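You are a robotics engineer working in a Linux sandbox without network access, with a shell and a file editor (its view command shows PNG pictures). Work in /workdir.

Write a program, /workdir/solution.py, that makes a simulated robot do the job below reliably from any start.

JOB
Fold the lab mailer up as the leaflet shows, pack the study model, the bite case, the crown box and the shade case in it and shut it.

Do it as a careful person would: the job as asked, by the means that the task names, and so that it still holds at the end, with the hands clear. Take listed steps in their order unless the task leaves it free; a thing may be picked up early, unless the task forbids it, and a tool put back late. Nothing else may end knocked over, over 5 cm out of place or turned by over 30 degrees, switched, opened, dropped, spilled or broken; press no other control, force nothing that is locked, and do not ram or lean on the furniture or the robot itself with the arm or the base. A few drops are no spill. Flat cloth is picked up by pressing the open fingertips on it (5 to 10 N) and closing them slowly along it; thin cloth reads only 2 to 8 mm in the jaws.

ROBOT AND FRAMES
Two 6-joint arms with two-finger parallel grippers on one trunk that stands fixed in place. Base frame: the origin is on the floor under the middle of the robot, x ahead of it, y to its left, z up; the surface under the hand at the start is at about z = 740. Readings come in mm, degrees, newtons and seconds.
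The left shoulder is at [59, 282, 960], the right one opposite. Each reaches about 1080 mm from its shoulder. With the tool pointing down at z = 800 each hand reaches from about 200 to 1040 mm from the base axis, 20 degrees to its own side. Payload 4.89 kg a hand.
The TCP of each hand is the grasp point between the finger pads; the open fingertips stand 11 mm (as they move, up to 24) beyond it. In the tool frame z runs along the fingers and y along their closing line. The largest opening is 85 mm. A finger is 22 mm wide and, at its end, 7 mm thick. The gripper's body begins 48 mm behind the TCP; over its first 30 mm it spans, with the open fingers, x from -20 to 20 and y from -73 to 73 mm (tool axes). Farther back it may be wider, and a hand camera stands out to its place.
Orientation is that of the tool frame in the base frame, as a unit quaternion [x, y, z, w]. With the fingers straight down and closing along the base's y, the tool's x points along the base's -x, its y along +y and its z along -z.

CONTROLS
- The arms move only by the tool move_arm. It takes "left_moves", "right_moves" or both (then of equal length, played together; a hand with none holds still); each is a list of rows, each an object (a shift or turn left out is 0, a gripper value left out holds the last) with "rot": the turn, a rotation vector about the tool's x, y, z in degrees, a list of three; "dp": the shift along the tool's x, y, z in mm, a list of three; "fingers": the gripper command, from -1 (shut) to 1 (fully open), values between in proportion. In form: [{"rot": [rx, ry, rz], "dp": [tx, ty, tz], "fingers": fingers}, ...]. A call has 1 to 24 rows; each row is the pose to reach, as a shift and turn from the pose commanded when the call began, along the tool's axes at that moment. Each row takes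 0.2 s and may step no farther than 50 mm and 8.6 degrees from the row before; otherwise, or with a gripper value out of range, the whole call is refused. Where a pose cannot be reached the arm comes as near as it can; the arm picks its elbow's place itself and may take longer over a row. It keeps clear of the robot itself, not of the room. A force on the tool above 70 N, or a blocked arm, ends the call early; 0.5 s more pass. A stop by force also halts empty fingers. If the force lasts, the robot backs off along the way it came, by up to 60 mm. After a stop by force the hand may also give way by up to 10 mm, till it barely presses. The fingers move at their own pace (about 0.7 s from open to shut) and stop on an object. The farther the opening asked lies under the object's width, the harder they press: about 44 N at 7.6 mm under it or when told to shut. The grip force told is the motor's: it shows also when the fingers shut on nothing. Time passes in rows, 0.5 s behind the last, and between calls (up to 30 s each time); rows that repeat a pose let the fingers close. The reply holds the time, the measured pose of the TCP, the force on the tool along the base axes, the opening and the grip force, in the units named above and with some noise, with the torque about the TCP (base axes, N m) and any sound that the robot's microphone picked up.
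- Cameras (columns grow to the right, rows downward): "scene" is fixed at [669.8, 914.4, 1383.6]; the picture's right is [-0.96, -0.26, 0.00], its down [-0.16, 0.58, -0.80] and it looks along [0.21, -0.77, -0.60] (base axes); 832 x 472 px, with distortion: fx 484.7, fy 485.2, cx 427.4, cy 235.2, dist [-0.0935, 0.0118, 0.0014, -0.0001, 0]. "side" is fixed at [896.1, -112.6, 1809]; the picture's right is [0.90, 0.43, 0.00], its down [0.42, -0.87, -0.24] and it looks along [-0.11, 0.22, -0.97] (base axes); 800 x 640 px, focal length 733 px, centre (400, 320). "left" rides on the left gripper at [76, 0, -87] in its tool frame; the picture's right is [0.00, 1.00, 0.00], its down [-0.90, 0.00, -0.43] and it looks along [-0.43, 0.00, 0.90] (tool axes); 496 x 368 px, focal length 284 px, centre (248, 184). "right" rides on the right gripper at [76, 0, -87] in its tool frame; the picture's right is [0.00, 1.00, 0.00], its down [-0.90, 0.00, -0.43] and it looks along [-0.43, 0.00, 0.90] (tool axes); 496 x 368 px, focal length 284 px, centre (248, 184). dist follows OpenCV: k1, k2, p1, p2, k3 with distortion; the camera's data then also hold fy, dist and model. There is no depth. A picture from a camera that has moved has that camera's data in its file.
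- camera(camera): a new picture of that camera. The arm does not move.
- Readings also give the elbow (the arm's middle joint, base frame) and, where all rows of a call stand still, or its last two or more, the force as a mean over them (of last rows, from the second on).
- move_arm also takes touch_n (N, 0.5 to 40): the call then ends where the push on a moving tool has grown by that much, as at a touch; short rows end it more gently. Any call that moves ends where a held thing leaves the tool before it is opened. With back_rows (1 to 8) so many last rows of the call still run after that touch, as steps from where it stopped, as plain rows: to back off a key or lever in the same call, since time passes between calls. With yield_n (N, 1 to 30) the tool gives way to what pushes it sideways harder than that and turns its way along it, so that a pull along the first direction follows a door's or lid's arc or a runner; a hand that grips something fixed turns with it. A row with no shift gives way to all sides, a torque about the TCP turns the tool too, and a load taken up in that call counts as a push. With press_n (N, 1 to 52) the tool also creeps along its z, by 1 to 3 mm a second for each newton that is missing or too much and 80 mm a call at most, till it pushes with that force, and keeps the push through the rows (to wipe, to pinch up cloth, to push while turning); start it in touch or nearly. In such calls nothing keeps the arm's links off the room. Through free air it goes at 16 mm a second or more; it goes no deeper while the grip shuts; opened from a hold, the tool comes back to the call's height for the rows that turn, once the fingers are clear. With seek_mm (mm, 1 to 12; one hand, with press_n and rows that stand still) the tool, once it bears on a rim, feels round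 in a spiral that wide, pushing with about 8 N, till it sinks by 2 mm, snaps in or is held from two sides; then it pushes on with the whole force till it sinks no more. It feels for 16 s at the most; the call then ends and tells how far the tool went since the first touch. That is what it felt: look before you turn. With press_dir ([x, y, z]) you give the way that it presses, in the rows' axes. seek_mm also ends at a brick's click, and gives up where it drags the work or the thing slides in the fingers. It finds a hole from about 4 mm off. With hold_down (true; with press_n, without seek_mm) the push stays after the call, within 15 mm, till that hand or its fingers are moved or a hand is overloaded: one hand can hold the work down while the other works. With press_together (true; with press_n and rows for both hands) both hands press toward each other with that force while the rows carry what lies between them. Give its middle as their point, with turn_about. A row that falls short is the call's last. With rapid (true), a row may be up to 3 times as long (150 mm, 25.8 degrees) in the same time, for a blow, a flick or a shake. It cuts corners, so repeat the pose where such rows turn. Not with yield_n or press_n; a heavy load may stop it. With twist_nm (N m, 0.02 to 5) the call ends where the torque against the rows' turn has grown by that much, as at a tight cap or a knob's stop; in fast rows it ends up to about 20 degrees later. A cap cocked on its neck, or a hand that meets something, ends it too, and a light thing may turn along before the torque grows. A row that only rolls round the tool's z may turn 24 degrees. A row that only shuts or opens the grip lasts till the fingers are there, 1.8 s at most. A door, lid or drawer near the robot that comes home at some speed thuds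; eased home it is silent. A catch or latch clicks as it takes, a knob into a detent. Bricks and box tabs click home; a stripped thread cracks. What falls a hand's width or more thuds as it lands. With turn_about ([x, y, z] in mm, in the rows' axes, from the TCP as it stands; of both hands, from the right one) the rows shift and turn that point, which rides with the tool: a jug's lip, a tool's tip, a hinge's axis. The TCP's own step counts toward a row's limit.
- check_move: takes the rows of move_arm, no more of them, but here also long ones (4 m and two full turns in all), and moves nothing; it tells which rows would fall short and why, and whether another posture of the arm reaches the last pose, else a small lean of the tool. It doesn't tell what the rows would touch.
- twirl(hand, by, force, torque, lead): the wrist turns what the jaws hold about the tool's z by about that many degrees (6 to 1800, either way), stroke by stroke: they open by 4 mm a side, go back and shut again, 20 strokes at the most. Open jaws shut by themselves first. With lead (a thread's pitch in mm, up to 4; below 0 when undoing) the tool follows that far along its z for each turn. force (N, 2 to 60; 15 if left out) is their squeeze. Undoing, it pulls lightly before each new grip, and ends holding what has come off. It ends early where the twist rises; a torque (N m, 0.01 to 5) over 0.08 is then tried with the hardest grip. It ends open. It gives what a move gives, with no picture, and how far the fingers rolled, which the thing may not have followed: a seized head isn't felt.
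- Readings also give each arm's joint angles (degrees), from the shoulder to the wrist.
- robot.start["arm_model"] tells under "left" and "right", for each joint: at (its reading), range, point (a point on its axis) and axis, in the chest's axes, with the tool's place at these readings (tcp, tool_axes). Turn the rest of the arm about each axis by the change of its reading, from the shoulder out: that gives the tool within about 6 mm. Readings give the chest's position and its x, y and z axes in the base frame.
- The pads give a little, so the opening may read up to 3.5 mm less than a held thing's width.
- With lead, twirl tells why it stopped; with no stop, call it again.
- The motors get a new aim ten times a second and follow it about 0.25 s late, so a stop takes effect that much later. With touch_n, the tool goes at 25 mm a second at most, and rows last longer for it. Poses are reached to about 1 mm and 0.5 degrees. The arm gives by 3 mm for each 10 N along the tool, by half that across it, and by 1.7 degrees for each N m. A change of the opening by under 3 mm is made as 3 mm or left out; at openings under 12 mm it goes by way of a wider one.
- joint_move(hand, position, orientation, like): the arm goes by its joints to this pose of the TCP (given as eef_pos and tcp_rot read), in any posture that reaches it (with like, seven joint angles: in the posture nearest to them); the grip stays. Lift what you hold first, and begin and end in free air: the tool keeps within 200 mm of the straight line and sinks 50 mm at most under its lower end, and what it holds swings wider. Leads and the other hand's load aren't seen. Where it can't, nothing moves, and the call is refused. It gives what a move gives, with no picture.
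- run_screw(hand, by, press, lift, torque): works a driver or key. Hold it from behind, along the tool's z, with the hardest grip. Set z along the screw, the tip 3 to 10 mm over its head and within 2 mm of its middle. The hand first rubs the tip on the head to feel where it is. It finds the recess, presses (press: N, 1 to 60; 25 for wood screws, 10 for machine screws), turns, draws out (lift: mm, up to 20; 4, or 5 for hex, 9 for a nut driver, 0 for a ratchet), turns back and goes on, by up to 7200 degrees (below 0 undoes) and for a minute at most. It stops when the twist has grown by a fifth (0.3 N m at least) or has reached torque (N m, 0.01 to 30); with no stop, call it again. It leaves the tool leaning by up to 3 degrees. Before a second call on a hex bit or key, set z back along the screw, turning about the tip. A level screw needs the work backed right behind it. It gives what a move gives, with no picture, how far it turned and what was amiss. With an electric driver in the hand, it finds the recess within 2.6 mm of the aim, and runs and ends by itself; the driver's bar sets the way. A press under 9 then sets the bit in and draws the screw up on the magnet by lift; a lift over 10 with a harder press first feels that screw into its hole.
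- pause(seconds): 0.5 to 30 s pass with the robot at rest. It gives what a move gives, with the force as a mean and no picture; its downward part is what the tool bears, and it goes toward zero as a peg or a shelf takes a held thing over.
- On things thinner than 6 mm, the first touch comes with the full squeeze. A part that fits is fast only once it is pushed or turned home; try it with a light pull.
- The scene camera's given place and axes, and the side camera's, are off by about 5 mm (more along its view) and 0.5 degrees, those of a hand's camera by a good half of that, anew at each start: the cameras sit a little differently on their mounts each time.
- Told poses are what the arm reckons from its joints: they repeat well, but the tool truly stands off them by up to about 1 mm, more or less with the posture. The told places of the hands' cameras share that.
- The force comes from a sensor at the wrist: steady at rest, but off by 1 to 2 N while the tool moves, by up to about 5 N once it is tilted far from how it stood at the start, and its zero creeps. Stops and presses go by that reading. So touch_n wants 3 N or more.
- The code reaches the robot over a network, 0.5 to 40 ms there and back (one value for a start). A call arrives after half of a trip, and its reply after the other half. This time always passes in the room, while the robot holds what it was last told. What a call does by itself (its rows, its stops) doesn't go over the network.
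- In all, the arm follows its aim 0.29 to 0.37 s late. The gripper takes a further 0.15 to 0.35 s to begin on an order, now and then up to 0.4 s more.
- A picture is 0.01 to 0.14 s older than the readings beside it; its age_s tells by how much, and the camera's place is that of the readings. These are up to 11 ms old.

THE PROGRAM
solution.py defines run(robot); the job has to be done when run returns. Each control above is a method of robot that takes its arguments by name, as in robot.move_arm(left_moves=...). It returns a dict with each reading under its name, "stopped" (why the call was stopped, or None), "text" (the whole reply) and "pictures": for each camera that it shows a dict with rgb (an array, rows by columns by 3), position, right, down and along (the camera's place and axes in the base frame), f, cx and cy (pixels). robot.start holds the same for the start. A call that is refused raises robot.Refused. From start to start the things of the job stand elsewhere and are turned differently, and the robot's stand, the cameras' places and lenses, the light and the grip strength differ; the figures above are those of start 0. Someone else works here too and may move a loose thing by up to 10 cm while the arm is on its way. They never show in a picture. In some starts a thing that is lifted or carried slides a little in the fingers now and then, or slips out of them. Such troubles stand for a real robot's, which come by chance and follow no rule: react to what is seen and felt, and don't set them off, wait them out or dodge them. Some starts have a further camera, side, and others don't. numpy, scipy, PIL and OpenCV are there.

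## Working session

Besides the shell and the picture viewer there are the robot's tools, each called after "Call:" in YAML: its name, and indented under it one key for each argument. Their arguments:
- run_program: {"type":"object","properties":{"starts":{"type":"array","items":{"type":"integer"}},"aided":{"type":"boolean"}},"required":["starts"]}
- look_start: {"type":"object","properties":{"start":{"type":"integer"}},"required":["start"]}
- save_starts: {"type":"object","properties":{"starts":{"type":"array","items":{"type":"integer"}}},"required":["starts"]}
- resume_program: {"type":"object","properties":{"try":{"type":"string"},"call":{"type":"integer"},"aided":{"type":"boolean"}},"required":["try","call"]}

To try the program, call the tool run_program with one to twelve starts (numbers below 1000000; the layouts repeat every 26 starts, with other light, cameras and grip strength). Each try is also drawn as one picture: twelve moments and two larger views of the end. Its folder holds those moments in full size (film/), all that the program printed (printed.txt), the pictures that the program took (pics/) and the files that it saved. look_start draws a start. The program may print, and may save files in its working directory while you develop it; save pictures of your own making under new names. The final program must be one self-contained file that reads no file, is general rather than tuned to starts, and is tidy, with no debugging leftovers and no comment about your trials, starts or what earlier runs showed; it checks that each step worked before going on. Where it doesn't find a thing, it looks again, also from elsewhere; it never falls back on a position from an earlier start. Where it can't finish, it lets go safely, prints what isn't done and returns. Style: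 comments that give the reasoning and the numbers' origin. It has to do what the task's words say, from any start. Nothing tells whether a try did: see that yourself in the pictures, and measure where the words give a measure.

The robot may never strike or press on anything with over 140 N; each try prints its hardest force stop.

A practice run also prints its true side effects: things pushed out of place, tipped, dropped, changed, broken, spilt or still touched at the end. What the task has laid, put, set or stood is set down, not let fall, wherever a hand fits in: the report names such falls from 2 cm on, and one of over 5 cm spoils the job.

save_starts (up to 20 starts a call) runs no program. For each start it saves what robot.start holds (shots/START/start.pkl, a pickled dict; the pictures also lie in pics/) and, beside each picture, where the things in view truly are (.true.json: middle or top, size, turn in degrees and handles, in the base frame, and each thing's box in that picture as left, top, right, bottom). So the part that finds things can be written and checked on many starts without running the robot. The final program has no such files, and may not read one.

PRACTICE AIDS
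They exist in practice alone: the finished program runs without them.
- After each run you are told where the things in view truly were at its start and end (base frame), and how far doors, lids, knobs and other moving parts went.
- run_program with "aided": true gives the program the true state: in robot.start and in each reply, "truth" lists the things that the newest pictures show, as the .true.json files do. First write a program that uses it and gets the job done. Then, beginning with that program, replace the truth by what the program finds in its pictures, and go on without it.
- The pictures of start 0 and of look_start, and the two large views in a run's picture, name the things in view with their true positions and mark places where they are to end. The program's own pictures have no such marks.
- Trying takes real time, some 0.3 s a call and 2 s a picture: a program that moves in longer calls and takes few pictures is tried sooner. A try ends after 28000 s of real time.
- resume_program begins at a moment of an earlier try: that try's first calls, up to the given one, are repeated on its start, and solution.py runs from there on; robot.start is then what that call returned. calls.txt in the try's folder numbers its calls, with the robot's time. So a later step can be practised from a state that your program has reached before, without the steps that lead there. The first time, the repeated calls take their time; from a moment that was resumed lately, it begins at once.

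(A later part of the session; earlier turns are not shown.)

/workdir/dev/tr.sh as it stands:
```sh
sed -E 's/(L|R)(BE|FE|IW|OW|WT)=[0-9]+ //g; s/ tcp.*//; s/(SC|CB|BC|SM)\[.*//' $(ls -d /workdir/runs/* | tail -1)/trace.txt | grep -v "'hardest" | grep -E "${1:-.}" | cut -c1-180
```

```bash
cd /workdir && dev/tr.sh
```

```text
[1] t=693 shut_lid:1216  [668. 174. -89.] BW=90 LLW=100 RLW=104 TF=51 | F [ 0.9 -1.4 -0.9] [-0.3 -0.3 -6.6] w 0.0 47.5 0.1
[2] t=697 shut_lid:1219  [668. 174. -89.] BW=90 FW=90 LLW=100 RLW=104 TF=51 | F [ 0.6 -0.2 -0.2] [-0.3 -0.4 -7.2] w 0.0 47.5 0.0
[3] t=698 shut_lid:1221  [668. 174. -89.] BW=90 FW=90 LLW=100 RLW=104 TF=51 | F [ 0.7 -0.2 -0.2] [-1.6  1.2 25.2] w 0.0 48.0 0.5
[4] t=702 ease_lid:1175  [668. 174. -89.] BW=90 FW=90 LLW=100 lid=59 RLW=103 TF=51 | F [ 2.9 -0.8  1.2] [-1.2  1.1 25.8] w 0.0 48.0 0.4
[5] t=705 ease_lid:1181  [668. 174. -89.] BW=91 FW=90 LLW=100 lid=29 RLW=103 TF=51 | F [0.3 0.4 0.1] [-1.7  1.6 26. ] w 63.6 48.0 0.5
[6] t=709 tuck_in:1196  [668. 174. -89.] BW=91 FW=90 LLW=100 lid=35 RLW=103 TF=62 | F [ 1.1 -0.2  0.8] [-0.8  1.1 25.8] w 56.1 48.0 0.9 
* [7] tuck_in:1200 ['stopped in row 13 (left hand): the held thing left the tool; the commanded pose is now the measured one']
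[7] t=713 tuck_in:1200 touch [668. 174. -89.] BW=91 FW=90 LLW=100 lid=54 RLW=103 TF=116 | F [-4.6  0.2  3.6] [-1.3  1.3 25.9] w 40.5 48.0 0.6
* [8] tuck_in:1200 ['stopped in row 2 (left hand): the held thing left the tool; the commanded pose is now the measured one']
[8] t=714 tuck_in:1200 touch [668. 174. -89.] BW=91 FW=90 LLW=100 lid=55 RLW=103 TF=116 | F [-5.1  0.5  3.5] [-0.9  1.6 26.1] w 40.5 48.0 1.0 
* [9] tuck_in:1200 ['stopped in row 1 (left hand): the held thing left the tool; the commanded pose is now the measured one']
[9] t=716 tuck_in:1200 touch [668. 174. -89.] BW=91 FW=90 LLW=100 lid=55 RLW=103 TF=116 | F [-4.6  0.5  3.1] [-0.5  1.5 25.8] w 40.7 48.0 1.0
[10] t=718 tuck_in:1201  [668. 174. -89.] BW=91 FW=90 LLW=100 lid=70 RLW=103 TF=115 | F [-6.6  0.   7.6] [-0.2  1.7 25.5] w 38.7 48.0 0.6
[11] t=720 tuck_in:1203  [668. 174. -89.] BW=91 FW=89 LLW=100 lid=66 RLW=103 TF=102 | F [ 1.2 -1.5  3.1] [-0.8  1.5 26.1] w 59.6 48.0 0.5
[12] t=722 shut_lid:1227  [668. 174. -89.] BW=91 FW=89 LLW=100 lid=85 RLW=103 TF=94 | F [1.8 0.3 2. ] [-1.1  1.7 25.7] w 63.1 48.0 0.1 
[13] t=724 shut_lid:1228  [668. 174. -89.] BW=91 FW=89 LLW=100 lid=91 RLW=103 TF=88 | F [0.2 0.3 3.9] [-0.6  1.9 25.7] w 63.1 48.0 0.7
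[14] t=734 shut_lid:1229  [668. 174. -89.] BW=91 FW=89 LLW=100 lid=91 RLW=103 TF=88 | F [0.3 0.  3.9] [-0.4  1.6 25.5] w 63.1 48.0 0.9
[15] t=737 shut_lid:1230  [668. 174. -89.] BW=91 FW=89 LLW=100 lid=91 RLW=103 TF=88 | F [ 0.5 -0.1  0.2] [-1.2  1.3 26. ] w 62.7 48.0 0.5
[16] t=738 shut_lid:1231  [668. 174. -89.] BW=91 FW=89 LLW=100 lid=91 RLW=103 TF=88 | F [ 0.5 -0.7 -0.4] [-1.4  0.5 26. ] w 62.7 48.0 0.6
[17] t=740 shut_lid:1232  [668. 174. -89.] BW=91 FW=89 LLW=100 lid=91 RLW=103 TF=88 | F [ 0.2 -0.8 -0.5] [-0.5 -0.4 -8. ] w 62.7 47.5 0.0
[18] t=741 shut_lid:1232  [668. 174. -89.] BW=91 FW=89 LLW=100 lid=91 RLW=103 TF=88 | F [ 0.5 -0.7  0.1] [-0.3  0.2 -7.7] w 62.7 47.5 0.0
* end [668. 174. -89.] BW=91 FW=89 LLW=100 lid=91 RLW=103 TF=88
```

```bash
cd /workdir && ./mk.sh && awk 'length>120' solution.py | head; wc -l solution.py; python -c "import ast;ast.parse(open('solution.py').read())"; cat mk.sh
```

```text
1609 solution.py
#!/bin/bash
cd /workdir; (cat src/*.py; for f in "$@"; do cat dev/$f.py; done) > solution.py; python -m py_compile solution.py
```

```bash
cd /workdir && sed -n 1,520p solution.py
```

```text
"""Folds the lab mailer, packs the study model and the three cases in it, and shuts it.

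The blank is slid to the table's front edge, where a finger gets under it, and is folded as the
leaflet shows: back and front wall, ears, then the side walls, which roll over the ears and latch.
The right hand packs the things; last, the lid's wings and tuck flap are folded and the lid is shut.

Everything is measured by fitting models of the mailer and the things to the hand cameras' pictures.
Each step is looked at just before the first touch and again afterwards, and is repeated if need be.
Units are mm, degrees and newtons.
"""

import re
from itertools import product

import cv2
import numpy as np
from scipy.spatial.transform import Rotation

X, Y, UP = np.eye(3)
HANDS = ("left", "right")
TABLE = 740.0  # The height of the table's top, as the task gives it.


class Trouble(Exception):
    """A step has not worked."""


# ------------------------------------------------------------------ geometry

def cos(a):
    return np.cos(np.radians(a))


def sin(a):
    return np.sin(np.radians(a))


def unit(v):
    v = np.asarray(v, float)
    return v / np.linalg.norm(v, axis=-1, keepdims=True)


def wrap(a, period=360):
    return (a + period / 2) % period - period / 2


def span(a, b, step):
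    return np.linspace(a, b, int(np.ceil(abs(b - a) / step)) + 1)


def turn(axis, a):
    return cv2.Rodrigues(np.radians(a) * np.asarray(axis, float))[0]


def pose(p, R=np.eye(3)):
    T = np.eye(4)
    T[:3, :3], T[:3, 3] = R, p
    return T


def shift(T, d):
    return pose(T[:3, 3] + d, T[:3, :3])


def apply(T, points):
    return np.asarray(points, float) @ T[:3, :3].T + T[:3, 3]


def lying(p, z=TABLE):
    """The frame of a thing that lies at p = (x, y, yaw)."""
    return pose([p[0], p[1], z], turn(UP, p[2]))


def axes(z, x):
    """The orientation with this z axis whose x axis is nearest to x."""
    z = unit(z)
    x = unit(x - z * (np.asarray(x) @ z))
    return np.stack([x, np.cross(z, x), z], 1)


def apart(A, B):
    """Distance and angle between two poses."""
    angle = Rotation.from_matrix(A[:3, :3].T @ B[:3, :3]).magnitude()
    return np.array([np.linalg.norm(A[:3, 3] - B[:3, 3]), np.degrees(angle)])


def between(A, B, t):
    r = Rotation.from_matrix(A[:3, :3].T @ B[:3, :3]).as_rotvec(degrees=True)
    return pose(A[:3, 3] * (1 - t) + B[:3, 3] * t, A[:3, :3] @ turn(r, t))


def sides(polygon):
    polygon = np.asarray(polygon, float)
    return zip(polygon, np.roll(polygon, -1, 0))


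def dots(a, b, step):
    """Points about a step apart on the line from a to b, clear of its ends."""
    n = max(1, round(np.linalg.norm(b - a) / step))
    return a + (b - a) * (np.arange(n)[:, None] + 0.5) / n


def reach(opening):
    """How far the fingertips stand beyond the TCP (11 mm open, 24 shut): they swing on links of 57.5 mm."""
    return np.sqrt(57.5 ** 2 - (opening / 2 - 5.8) ** 2) - 33.2


# ---------------------------------------------------------------- the mailer
# Box frame: origin on the table under the middle of the base, x along the base, the front wall at
# -y, the lid at +y. Side -1 is the left hand's. The measures are those of the flat blank, taken
# from pictures of it. A crease counts 0 degrees when flat and 90 when shut.

HALF_CARD = 1.4
SIDE = {-1: "left", 1: "right"}
TUCKED = 62  # The lid rests beyond this angle only if its tuck flap is behind the front wall.


def cut_blank():
    """Panels as name: (parent, point on the crease, axis of the crease, convex outline)."""
    def rect(x0, x1, y0, y1):
        return np.array([(x0, y0), (x1, y0), (x1, y1), (x0, y1)])

    tuck = [(82.8, 227), (82.8, 262), (79, 273.5), (71, 280.5), (60, 282.7)]
    ear = np.array([(95, 60), (143.5, 60), (147.7, 64.5), (147.7, 100), (122.5, 114), (95, 116)])
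    wing = np.array([(87, 120.5), (99.5, 123), (109.5, 129), (120, 139), (130, 152), (139.5, 168),
                     (139.5, 203.4), (87, 221.4)])
    panels = {
        "base": (None, (0, 0), X, rect(-98.3, 98.3, -56.5, 56.5)),
        "front wall": ("base", (0, -56.5), -X, rect(-95, 95, -117.7, -56.5)),
        "back wall": ("base", (0, 56.5), X, rect(-95, 95, 56.5, 117.4)),
        "lid": ("back wall", (0, 117.4), X, rect(-87, 87, 117.4, 227)),
        "tuck flap": ("lid", (0, 227), X, np.array(tuck + [(-x, y) for x, y in tuck[::-1]])),
    }
    for s, side in SIDE.items():
        for name, parent, x, outline in (
                ("front ear", "front wall", 95, ear * (1, -1)),
                ("back ear", "back wall", 95, ear),
                ("lid wing", "lid", 87, wing),
                ("outer wall", "base", 98.3, rect(98.3, 159.3, -58.2, 58.2)),
                ("wall top", f"{side} outer wall", 159.3, rect(159.3, 166.1, -54, 54)),
                ("inner wall", f"{side} wall top", 166.1,
                 np.array([(166.1, -54), (226, -51), (226, 51), (166.1, 54)]))):
            panels[f"{side} {name}"] = (parent, (s * x, 0), -s * Y, outline * (s, 1))
    return panels


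PANELS = cut_blank()
NUMBER = {name: i for i, name in enumerate(PANELS)}
FLAT = dict.fromkeys([*PANELS, "x", "y", "yaw"], 0.0)


def inside(outline, points):
    side = np.array([(points - a) @ ((b - a)[::-1] * (1, -1)) for a, b in sides(outline)])
    return (side > 0).all(0) | (side < 0).all(0)


def rim_marks():
    """Marks along all panels' sides: the panel, the place, the outward normal, and the crease that
    runs there (-1 on a cut edge)."""
    marks = []
    for i, (name, (_, _, _, outline)) in enumerate(PANELS.items()):
        for a, b in sides(outline):
            normal = unit([b[1] - a[1], a[0] - b[0], 0])
            normal *= np.sign(normal[:2] @ (a - outline.mean(0)))
            crease = -1
            for j, (other, (parent, point, axis, _)) in enumerate(PANELS.items()):
                if parent and name in (other, parent) and np.allclose(np.subtract([a, b], point) @ axis[1::-1], 0):
                    crease = j
            # The thumb notch takes the middle of the front wall's rim.
            marks += [(i, (*p, 0), normal, crease) for p in dots(a, b, 5) if name != "front wall" or abs(p[0]) > 12]
    return [np.array(column) for column in zip(*marks)]


RIM_PANEL, RIM_PLACE, RIM_NORMAL, RIM_CREASE = rim_marks()


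def panel_frames(state):
    """Where each panel stands; state holds x, y, yaw and the creases' angles by panel name."""
    frames = {None: lying([state["x"], state["y"], state["yaw"]], TABLE + HALF_CARD)}
    for name, (parent, point, axis, _) in PANELS.items():
        R, p = turn(axis, state[name]), np.array([*point, 0])
        frames[name] = frames[parent] @ pose(p - R @ p, R)
    return np.array([frames[name] for name in PANELS])


def behind_card(frames, eye, points):
    """Which points a panel hides from the eye."""
    hidden = np.zeros(len(points), bool)
    for T, (_, _, _, outline) in zip(frames, PANELS.values()):
        e, q = (eye - T[:3, 3]) @ T[:3, :3], (points - T[:3, 3]) @ T[:3, :3]
        through = np.flatnonzero(q[:, 2] * np.sign(e[2]) < -HALF_CARD - 0.3)
        hit = e[:2] + (q[through, :2] - e[:2]) * (e[2] / (e[2] - q[through, 2:]))
        hidden[through] |= inside(outline, hit)
    return hidden


# ------------------------------------------------------------------ the things

def case_shape(length, width, height):
    """Points round a case: corners of 7 mm radius, the edges of lid and bottom eased by 2 mm."""
    return np.array([((length / 2 - 7) * np.sign(cos(a)) + r * cos(a),
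                      (width / 2 - 7) * np.sign(sin(a)) + r * sin(a), z)
                     for a in np.arange(0.1, 360, 22.47) for r, z in ((5, 0), (7, 3), (7, height - 3), (5, height))])


def model_shape():
    """Points round the study model's lit parts: the top of its D-shaped plinth, and the teeth."""
    half = [(29 * cos(a) ** 0.92, 12 - 38 * sin(a), 12) for a in range(0, 90, 12)]
    half += [(22 + 7 * cos(a), 19 + 7 * sin(a), 12) for a in range(0, 91, 30)]
    half += [(24, 14, 24), (24, 7, 24), (20, -4, 24), (13, -14, 24), (5, -19, 24)]
    return np.array([(s * x, y, z) for x, y, z in half for s in (1, -1)])


class Thing:
    """size: length, width and height. colour: hue, and the range of its saturation. period: the
    turn after which it looks the same. spot: its place in the box.

    The jaws close along its length, grip_y from its middle, on faces that are face_top high, with
    the fingertips' lowest corner at tip. In the box the wrist leans to the front by lean, so that
    the hand clears the upright lid, and toward the middle by tilt, so that it clears the side wall.
    """

    def __init__(self, size, colour, period, spot, grip, slant, shape=None):
        self.size, self.colour, self.period, self.spot = size, colour, period, spot
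        (self.grip_y, self.face_top, self.tip), (self.lean, self.tilt) = grip, slant
        self.shape = case_shape(*size) if shape is None else shape


# Sizes and colours are measured from pictures, the colours against the card's white. The wide things
# go to the back first, the narrow ones in front of them, with room for a finger at either end.
THINGS = {
    "study model": Thing((58, 52, 26), (49, 0.25, 0.31), 360, (-37, 21), (11, 13, 3.5), (18, 11), model_shape()),
    "bite case": Thing((56, 44, 24), (270, 0.17, 0.5), 180, (39, 25), (0, 24, 8), (20, 8)),
    "shade case": Thing((56, 26, 18), (25, 0.28, 0.8), 180, (-32, -26), (0, 18, 5), (6, 6)),
    "crown box": Thing((36, 36, 20), (127, 0.17, 0.5), 90, (39, -21), (0, 20, 6), (6, 5)),
}


# -------------------------------------------------------------------- seeing

class Camera:
    """What is learnt about a hand camera: how it sits off its told place, and its white."""

    def __init__(self):
        self.error = np.zeros(6)
        self.white = None


class Picture:
    def __init__(self, shot, camera, tool, opening):
        self.camera = camera
        self.told = pose(shot["position"], np.stack([shot["right"], shot["down"], shot["along"]], 1))
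        self.f = shot["f"]
        self.centre = np.array([shot["cx"], shot["cy"]]) - 0.5
        self.raw = cv2.GaussianBlur(shot["rgb"].astype("f4"), (0, 0), 0.7)
        self.maps = {}
        # The hand's own fingers, from pad to knuckle to body, with a margin for the camera's error.
        self.free = np.ones(self.raw.shape[:2], "u1")
        y, z = opening / 2, reach(opening)
        finger = [(13, y - 2, z + 2), (13, y + 10, z + 2), (13, y - 2, z - 38), (17, y + 30, z - 44),
                  (20, 73, -60), (20, y - 12, -48)]
        for s in (1, -1):
            corners = self.project(apply(tool, [(i * a, s * b, c) for a, b, c in finger for i in (1, -1)]))
            cv2.fillConvexPoly(self.free, cv2.convexHull(corners.astype("i4")), 0)
        self.free = cv2.erode(self.free, np.ones((7, 7)), borderValue=0)

    @property
    def rgb(self):
        """Colours on a scale where the flat card is (1, 1, 1)."""
        white = self.camera.white
        return self.raw / np.float32(np.percentile(self.raw, 95) if white is None else white)

    @property
    def frame(self):
        return self.told @ pose(self.camera.error[:3], turn(self.camera.error[3:], 1))

    def project(self, points):
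        T = self.frame
        q = (points - T[:3, 3]) @ T[:3, :3]
        return self.f * q[..., :2] / np.maximum(q[..., 2:], 1) + self.centre

    def shows(self, pixels):
        return sample(self.free, pixels, 0) > 0

    def unlike(self, colour):
        """How far each pixel lies from a colour in the plane of hue and saturation, which shade leaves alone."""
        if colour not in self.maps:
            rgb, (hue, low, high) = self.rgb, colour
            chroma = rgb @ np.exp(1j * np.radians(np.array([0, 120, 240]) - hue)) / (rgb.max(2) + 0.04)
            self.maps[colour] = abs(chroma - np.clip(chroma.real, low, high)).astype("f4")
        return self.maps[colour]


def sample(image, pixels, outside=None):
    """The image's values at (column, row) positions."""
    grid = pixels.reshape(len(pixels), -1, 2).astype("f4")
    border = cv2.BORDER_REPLICATE if outside is None else cv2.BORDER_CONSTANT
    values = cv2.remap(image, grid, None, cv2.INTER_LINEAR, borderMode=border, borderValue=outside or 0)
    return values.reshape(pixels.shape[:-1] + image.shape[2:])


def each(frames, points):
    return np.einsum("nij,nj->ni", frames[:, :3, :3], points)


class CardView:
    """The mailer's rims that a picture should show in a given state, and how they look there.

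    Faces that look up are lit and end in a step down in red. Upright faces are about as dark as
    the table, but their cut edge is a line of brown and black flutes: a valley in blue. Where glare
    or shade levels the brightness, card and flutes are still warmer in colour than their background.
    """

    def __init__(self, picture, state):
        self.picture, self.image = picture, picture.rgb
        frames, eye = panel_frames(state), picture.frame[:3, 3]
        T, is_cut = frames[RIM_PANEL], RIM_CREASE < 0
        place, out, face = each(T, RIM_PLACE) + T[:, :3, 3], each(T, RIM_NORMAL), T[:, :3, 2]
        sight = unit(eye - place)
        facing = (face * sight).sum(1)
        lit = (np.sign(facing) * face[:, 2] > 0.6) & (abs(facing) > 0.25)
        # Where more card lies behind it, a lit face makes no step at a cut edge or a gentle bend.
        backed = behind_card(frames, eye, eye + 2 * (place + 5 * out - eye))
        lit &= ~(is_cut & backed)
        # A lit face is followed along its own rim, a cut edge along its middle. The outside of a
        # crease stands half a card beyond its axis.
        offset = HALF_CARD * ((np.sign(facing) * lit)[:, None] * UP + ~is_cut[:, None] * RIM_NORMAL)
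        place += each(T, offset)
        pixel = picture.project(place)
        run = picture.project(place + np.cross(out, face)) - pixel
        across = unit(run[:, ::-1] * (1, -1) + 1e-9)
        across *= np.sign(((picture.project(place + out) - pixel) * across).sum(1, keepdims=True))
        band = 2 * HALF_CARD * abs(((picture.project(place + face) - pixel) * across).sum(1))
        bent = np.array([state[name] for name in PANELS])[RIM_CREASE] > np.where(backed, 60, 30)
        use = np.where(lit, is_cut | bent & (facing < 0), is_cut & ((out * sight).sum(1) > 0) & (band > 1.2))
        use &= picture.shows(pixel) & (np.linalg.norm(run, axis=1) > 0.25) & ~behind_card(frames, eye, place)
        self.panel, self.local, self.lit = RIM_PANEL[use], (RIM_PLACE + offset)[use], lit[use]
        self.across, self.run, self.band = across[use], run[use], band[use]

    def pixels(self, state):
        T = panel_frames(state)[self.panel]
        return self.picture.project(each(T, self.local) + T[:, :3, 3])

    def contrast(self, pixels):
        """How much the picture looks like each mark's rim at these positions (marks x offsets x 2)."""
        gap = (np.where(self.lit, 0, self.band / 2) + 1.3)[:, None, None] * self.across[:, None]
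        # Three samples along the rim even out the flutes, which are about 8 mm apart.
        inner, middle, outer = (sum(sample(self.image, pixels + k * gap + j * self.run[:, None]) / 3
                                    for j in (-2.7, 0, 2.7)) for k in (-1, 0, 1))
        red, blue = np.array([inner, middle, outer])[..., 0], np.array([inner, middle, outer])[..., 2]
        warmth = (red - blue) / (red + 0.1)

        def dip(c):
            return 0.75 * np.minimum(c[0], c[2]) + 0.25 * np.maximum(c[0], c[2]) - c[1]

        return np.where(self.lit[:, None], np.maximum((red[0] - red[2]) / (red[0] + 0.2), (warmth[0] - warmth[2]) / 2),
                        np.maximum(dip(blue) / (dip(blue) + blue[1] + 0.2), dip(-warmth)))


CLEAR_RIM = 0.08  # A contrast that stands clear of the cameras' grain.


def find_rims(view, state, radius):
    """Per mark: its pixel, how far across it the rim is found, and how clearly (0 to 1)."""
    pixels = view.pixels(state)
    if not len(pixels):
        return pixels, np.zeros(0), np.zeros(0)
    offsets = np.arange(-radius - 0.5, radius + 0.6, 0.5)
    c = view.contrast(pixels[:, None] + offsets[:, None] * view.across[:, None])
    peak = (c[:, 1:-1] >= c[:, :-2]) & (c[:, 1:-1] > c[:, 2:])
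    merit = peak * np.minimum(c[:, 1:-1], 3 * CLEAR_RIM) / (1 + (offsets[1:-1] / radius) ** 2)
    row, k = np.arange(len(c)), merit.argmax(1) + 1
    before, top, after = c[row, k - 1], c[row, k], c[row, k + 1]
    fine = np.clip(0.25 * (after - before) / np.maximum(2 * top - before - after, 1e-6), -0.25, 0.25)
    return pixels, offsets[k] + fine, peak[row, k - 1] * np.clip(top / CLEAR_RIM - 0.4, 0, 1)


def fit(View, pictures, state, doubt, radii=(8, 5, 3, 2, 2), calibrate=False, parts=None):
    """Refines the entries of state that doubt names (with their likely errors) until the model's
    rims lie on the pictures'. With calibrate, the cameras' errors are refined along with them."""
    state = dict(state)
    unknown = [(state, key, state[key], doubt[key]) for key in doubt]
    if calibrate:
        # The mounts are off by about 3 mm, more along the view, and by 0.3 degrees.
        for camera in {picture.camera for picture in pictures}:
            unknown += [(camera.error, k, 0, s) for k, s in enumerate((4, 4, 8, 0.5, 0.5, 0.5))]
    for radius in radii:
        rows = [np.diag([1 / s for _, _, _, s in unknown])]
        misses = [np.array([(first - store[key]) / s for store, key, first, s in unknown])]
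        for picture in pictures:
            view = View(picture, state)
            pixels, offset, clear = find_rims(view, state, radius)
            if parts is not None:
                clear *= np.isin(view.panel, parts)
            slopes = []
            for store, key, _, _ in unknown:
                store[key] += 0.01
                slopes.append(((view.pixels(state) - pixels) * view.across).sum(1) / 0.01)
                store[key] -= 0.01
            rows.append(np.transpose(slopes) * clear[:, None])
            misses.append(offset * clear)
        A, b, step = np.concatenate(rows), np.concatenate(misses), np.zeros(len(unknown))
        # Least squares, reweighted so that marks that caught a wrong edge drop out.
        for scale in np.geomspace(radius, max(0.6, radius / 4), 6):
            weight = 1 / (1 + ((b - A @ step) / scale) ** 2)
            weight[:len(unknown)] = 1
            step = np.linalg.lstsq(A * weight[:, None], b * weight, rcond=None)[0]
        for (store, key, _, _), change in zip(unknown, step):
            store[key] += change
    return state


def agreement(View, pictures, state, radius=1.5):
    """Per mark in view: its part, and how well the pictures confirm it (0 to 1)."""
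    views = [View(picture, state) for picture in pictures]
    return (np.concatenate([view.panel for view in views]),
            np.concatenate([find_rims(view, state, radius)[2] for view in views]))


POSE = ("x", "y", "yaw")


def place_of(state):
    return np.array([state[key] for key in POSE])


def same_place(a, b):
    return np.hypot(a["x"] - b["x"], a["y"] - b["y"]) < 4


def plan_grid(step, z, x=(420, 1250), y=(-520, 720)):
    """Points at height z all over the table, indexed [y, x]."""
    xs, ys = np.meshgrid(np.arange(*x, step), np.arange(*y, step))
    return np.dstack([xs, ys, np.full(xs.shape, z)])


def plan(pictures, feature, grid):
    """The mean of a feature over the pictures that show each point of a grid, else NaN."""
    total, count = np.zeros((2, *grid.shape[:2]))
    for picture in pictures:
        pixels = picture.project(grid)
        seen = picture.shows(pixels)
        total += seen * sample(feature(picture), pixels)
        count += seen
    return np.where(count > 0, total / np.maximum(count, 1), np.nan)


def search_card(pictures, state, parts=range(len(PANELS))):
    """The mailer's likeliest place anywhere on the table, by the rims of those parts that still lie
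    flat, or else by the tops of the rolled walls."""
    frames = panel_frames({**state, "x": 0, "y": 0, "yaw": 0})[RIM_PANEL]
    place, out = each(frames, RIM_PLACE) + frames[:, :3, 3], each(frames, RIM_NORMAL)
    use = (RIM_CREASE < 0) & (place[:, 2] < TABLE + 3) & (frames[:, 2, 2] > 0.9) & np.isin(RIM_PANEL, parts)
    if use.sum() < 20:
        use = np.isin(RIM_PANEL, [NUMBER[f"{side} wall top"] for side in HANDS]) & (frames[:, 2, 2] < -0.9)
    if not use.any():
        return state
    # The rims are correlated with the brightness slopes in a plan view; size holds all of that view.
    step, size = 3, (420, 280)
    grid = plan_grid(step, place[use, 2].mean() + HALF_CARD)
    slopes = 0
    for picture in pictures:
        slope = np.nan_to_num(np.gradient(cv2.GaussianBlur(plan([picture], lambda p: p.rgb[..., 0], grid), (5, 5), 1)))
        slopes = slopes + slope[::-1] / (np.hypot(*slope) + 0.03)
    spectra = np.fft.rfft2([cv2.GaussianBlur(s / np.maximum(1, np.hypot(*slopes)), (0, 0), 1.2) for s in slopes], size)
    found = []
    # With the lid up, these rims look the same from either end, so the last known yaw decides.
    for yaw in state["yaw"] + (np.arange(-180, 180, 2) if state["back wall"] < 20 else np.arange(-60, 61, 2)):
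        R = turn(UP, yaw)
        column, row, _ = np.round(place[use] @ R.T / step).astype(int).T
        stencil = np.zeros((2, *size))
        stencil[:, row, column] = -(out[use] @ R.T).T[:2]
        match = np.fft.irfft2((spectra * np.fft.rfft2(stencil).conj()).sum(0))[:grid.shape[0], :grid.shape[1]]
        found.append((match.max(), *grid.reshape(-1, 3)[match.argmax(), :2], yaw))
    return {**state, **dict(zip(POSE, max(found)[1:]))}


def learn_white(pictures, state):
    """The flat blank is the white that all colours are measured against."""
    spots = apply(lying(place_of(state)), [(x, y, 0) for x in range(-80, 81, 20) for y in range(-100, 261, 20)])
    for camera in {picture.camera for picture in pictures}:
        seen = [(p, p.project(spots)) for p in pictures if p.camera is camera]
        camera.white = np.percentile(np.concatenate([sample(p.raw, at)[p.shows(at)] for p, at in seen]), 70, axis=0)


def find_edge(pictures):
    """x of the table's front edge, where the blue top gives way to the floor; None if not seen.

    From in front of the edge its blue face would pass for the top, so only looks from above count.
    """
    grid = plan_grid(1, TABLE, (450, 750), (-200, 600))[::4]
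    steps = []
    for picture in pictures:
        blue = plan([picture], lambda p: (p.rgb[..., 2] - p.rgb[..., 0]) / (p.rgb[..., 2] + 0.1), grid)
        step = np.full(blue.shape, np.nan)
        step[:, 2:-2] = blue[:, 4:] - blue[:, :-4]
        steps.append(np.where(grid[..., 0] < picture.frame[0, 3], step, np.nan))
    steps = np.concatenate(steps).T
    rise = np.array([np.nanmedian(s) if np.isfinite(s).sum() > 40 else 0 for s in steps])
    return grid[0, rise.argmax(), 0] if rise.max() > 0.06 else None


YELLOW = (49, 0.4, 0.9)  # The tray has the study model's hue, but is more saturated.


def find_tray(pictures):
    """The tray's middle, yaw and half sizes, or None if it isn't wholly in view."""
    step = 2
    grid = plan_grid(step, TABLE + 8, y=(-480, 720))
    yellow = (plan(pictures, lambda p: p.unlike(YELLOW), grid) < 0.09).astype("u1")
    outlines, _ = cv2.findContours(yellow, cv2.RETR_EXTERNAL, cv2.CHAIN_APPROX_SIMPLE)
    if not outlines:
        return None
    middle, size, yaw = cv2.minAreaRect(max(outlines, key=lambda o: cv2.contourArea(cv2.convexHull(o))))
    if min(size) * step < 135:
        return None
    return np.array([*(grid[0, 0, :2] + step * np.array(middle)), yaw, *(step * np.array(size) / 2)])


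class ThingView:
```

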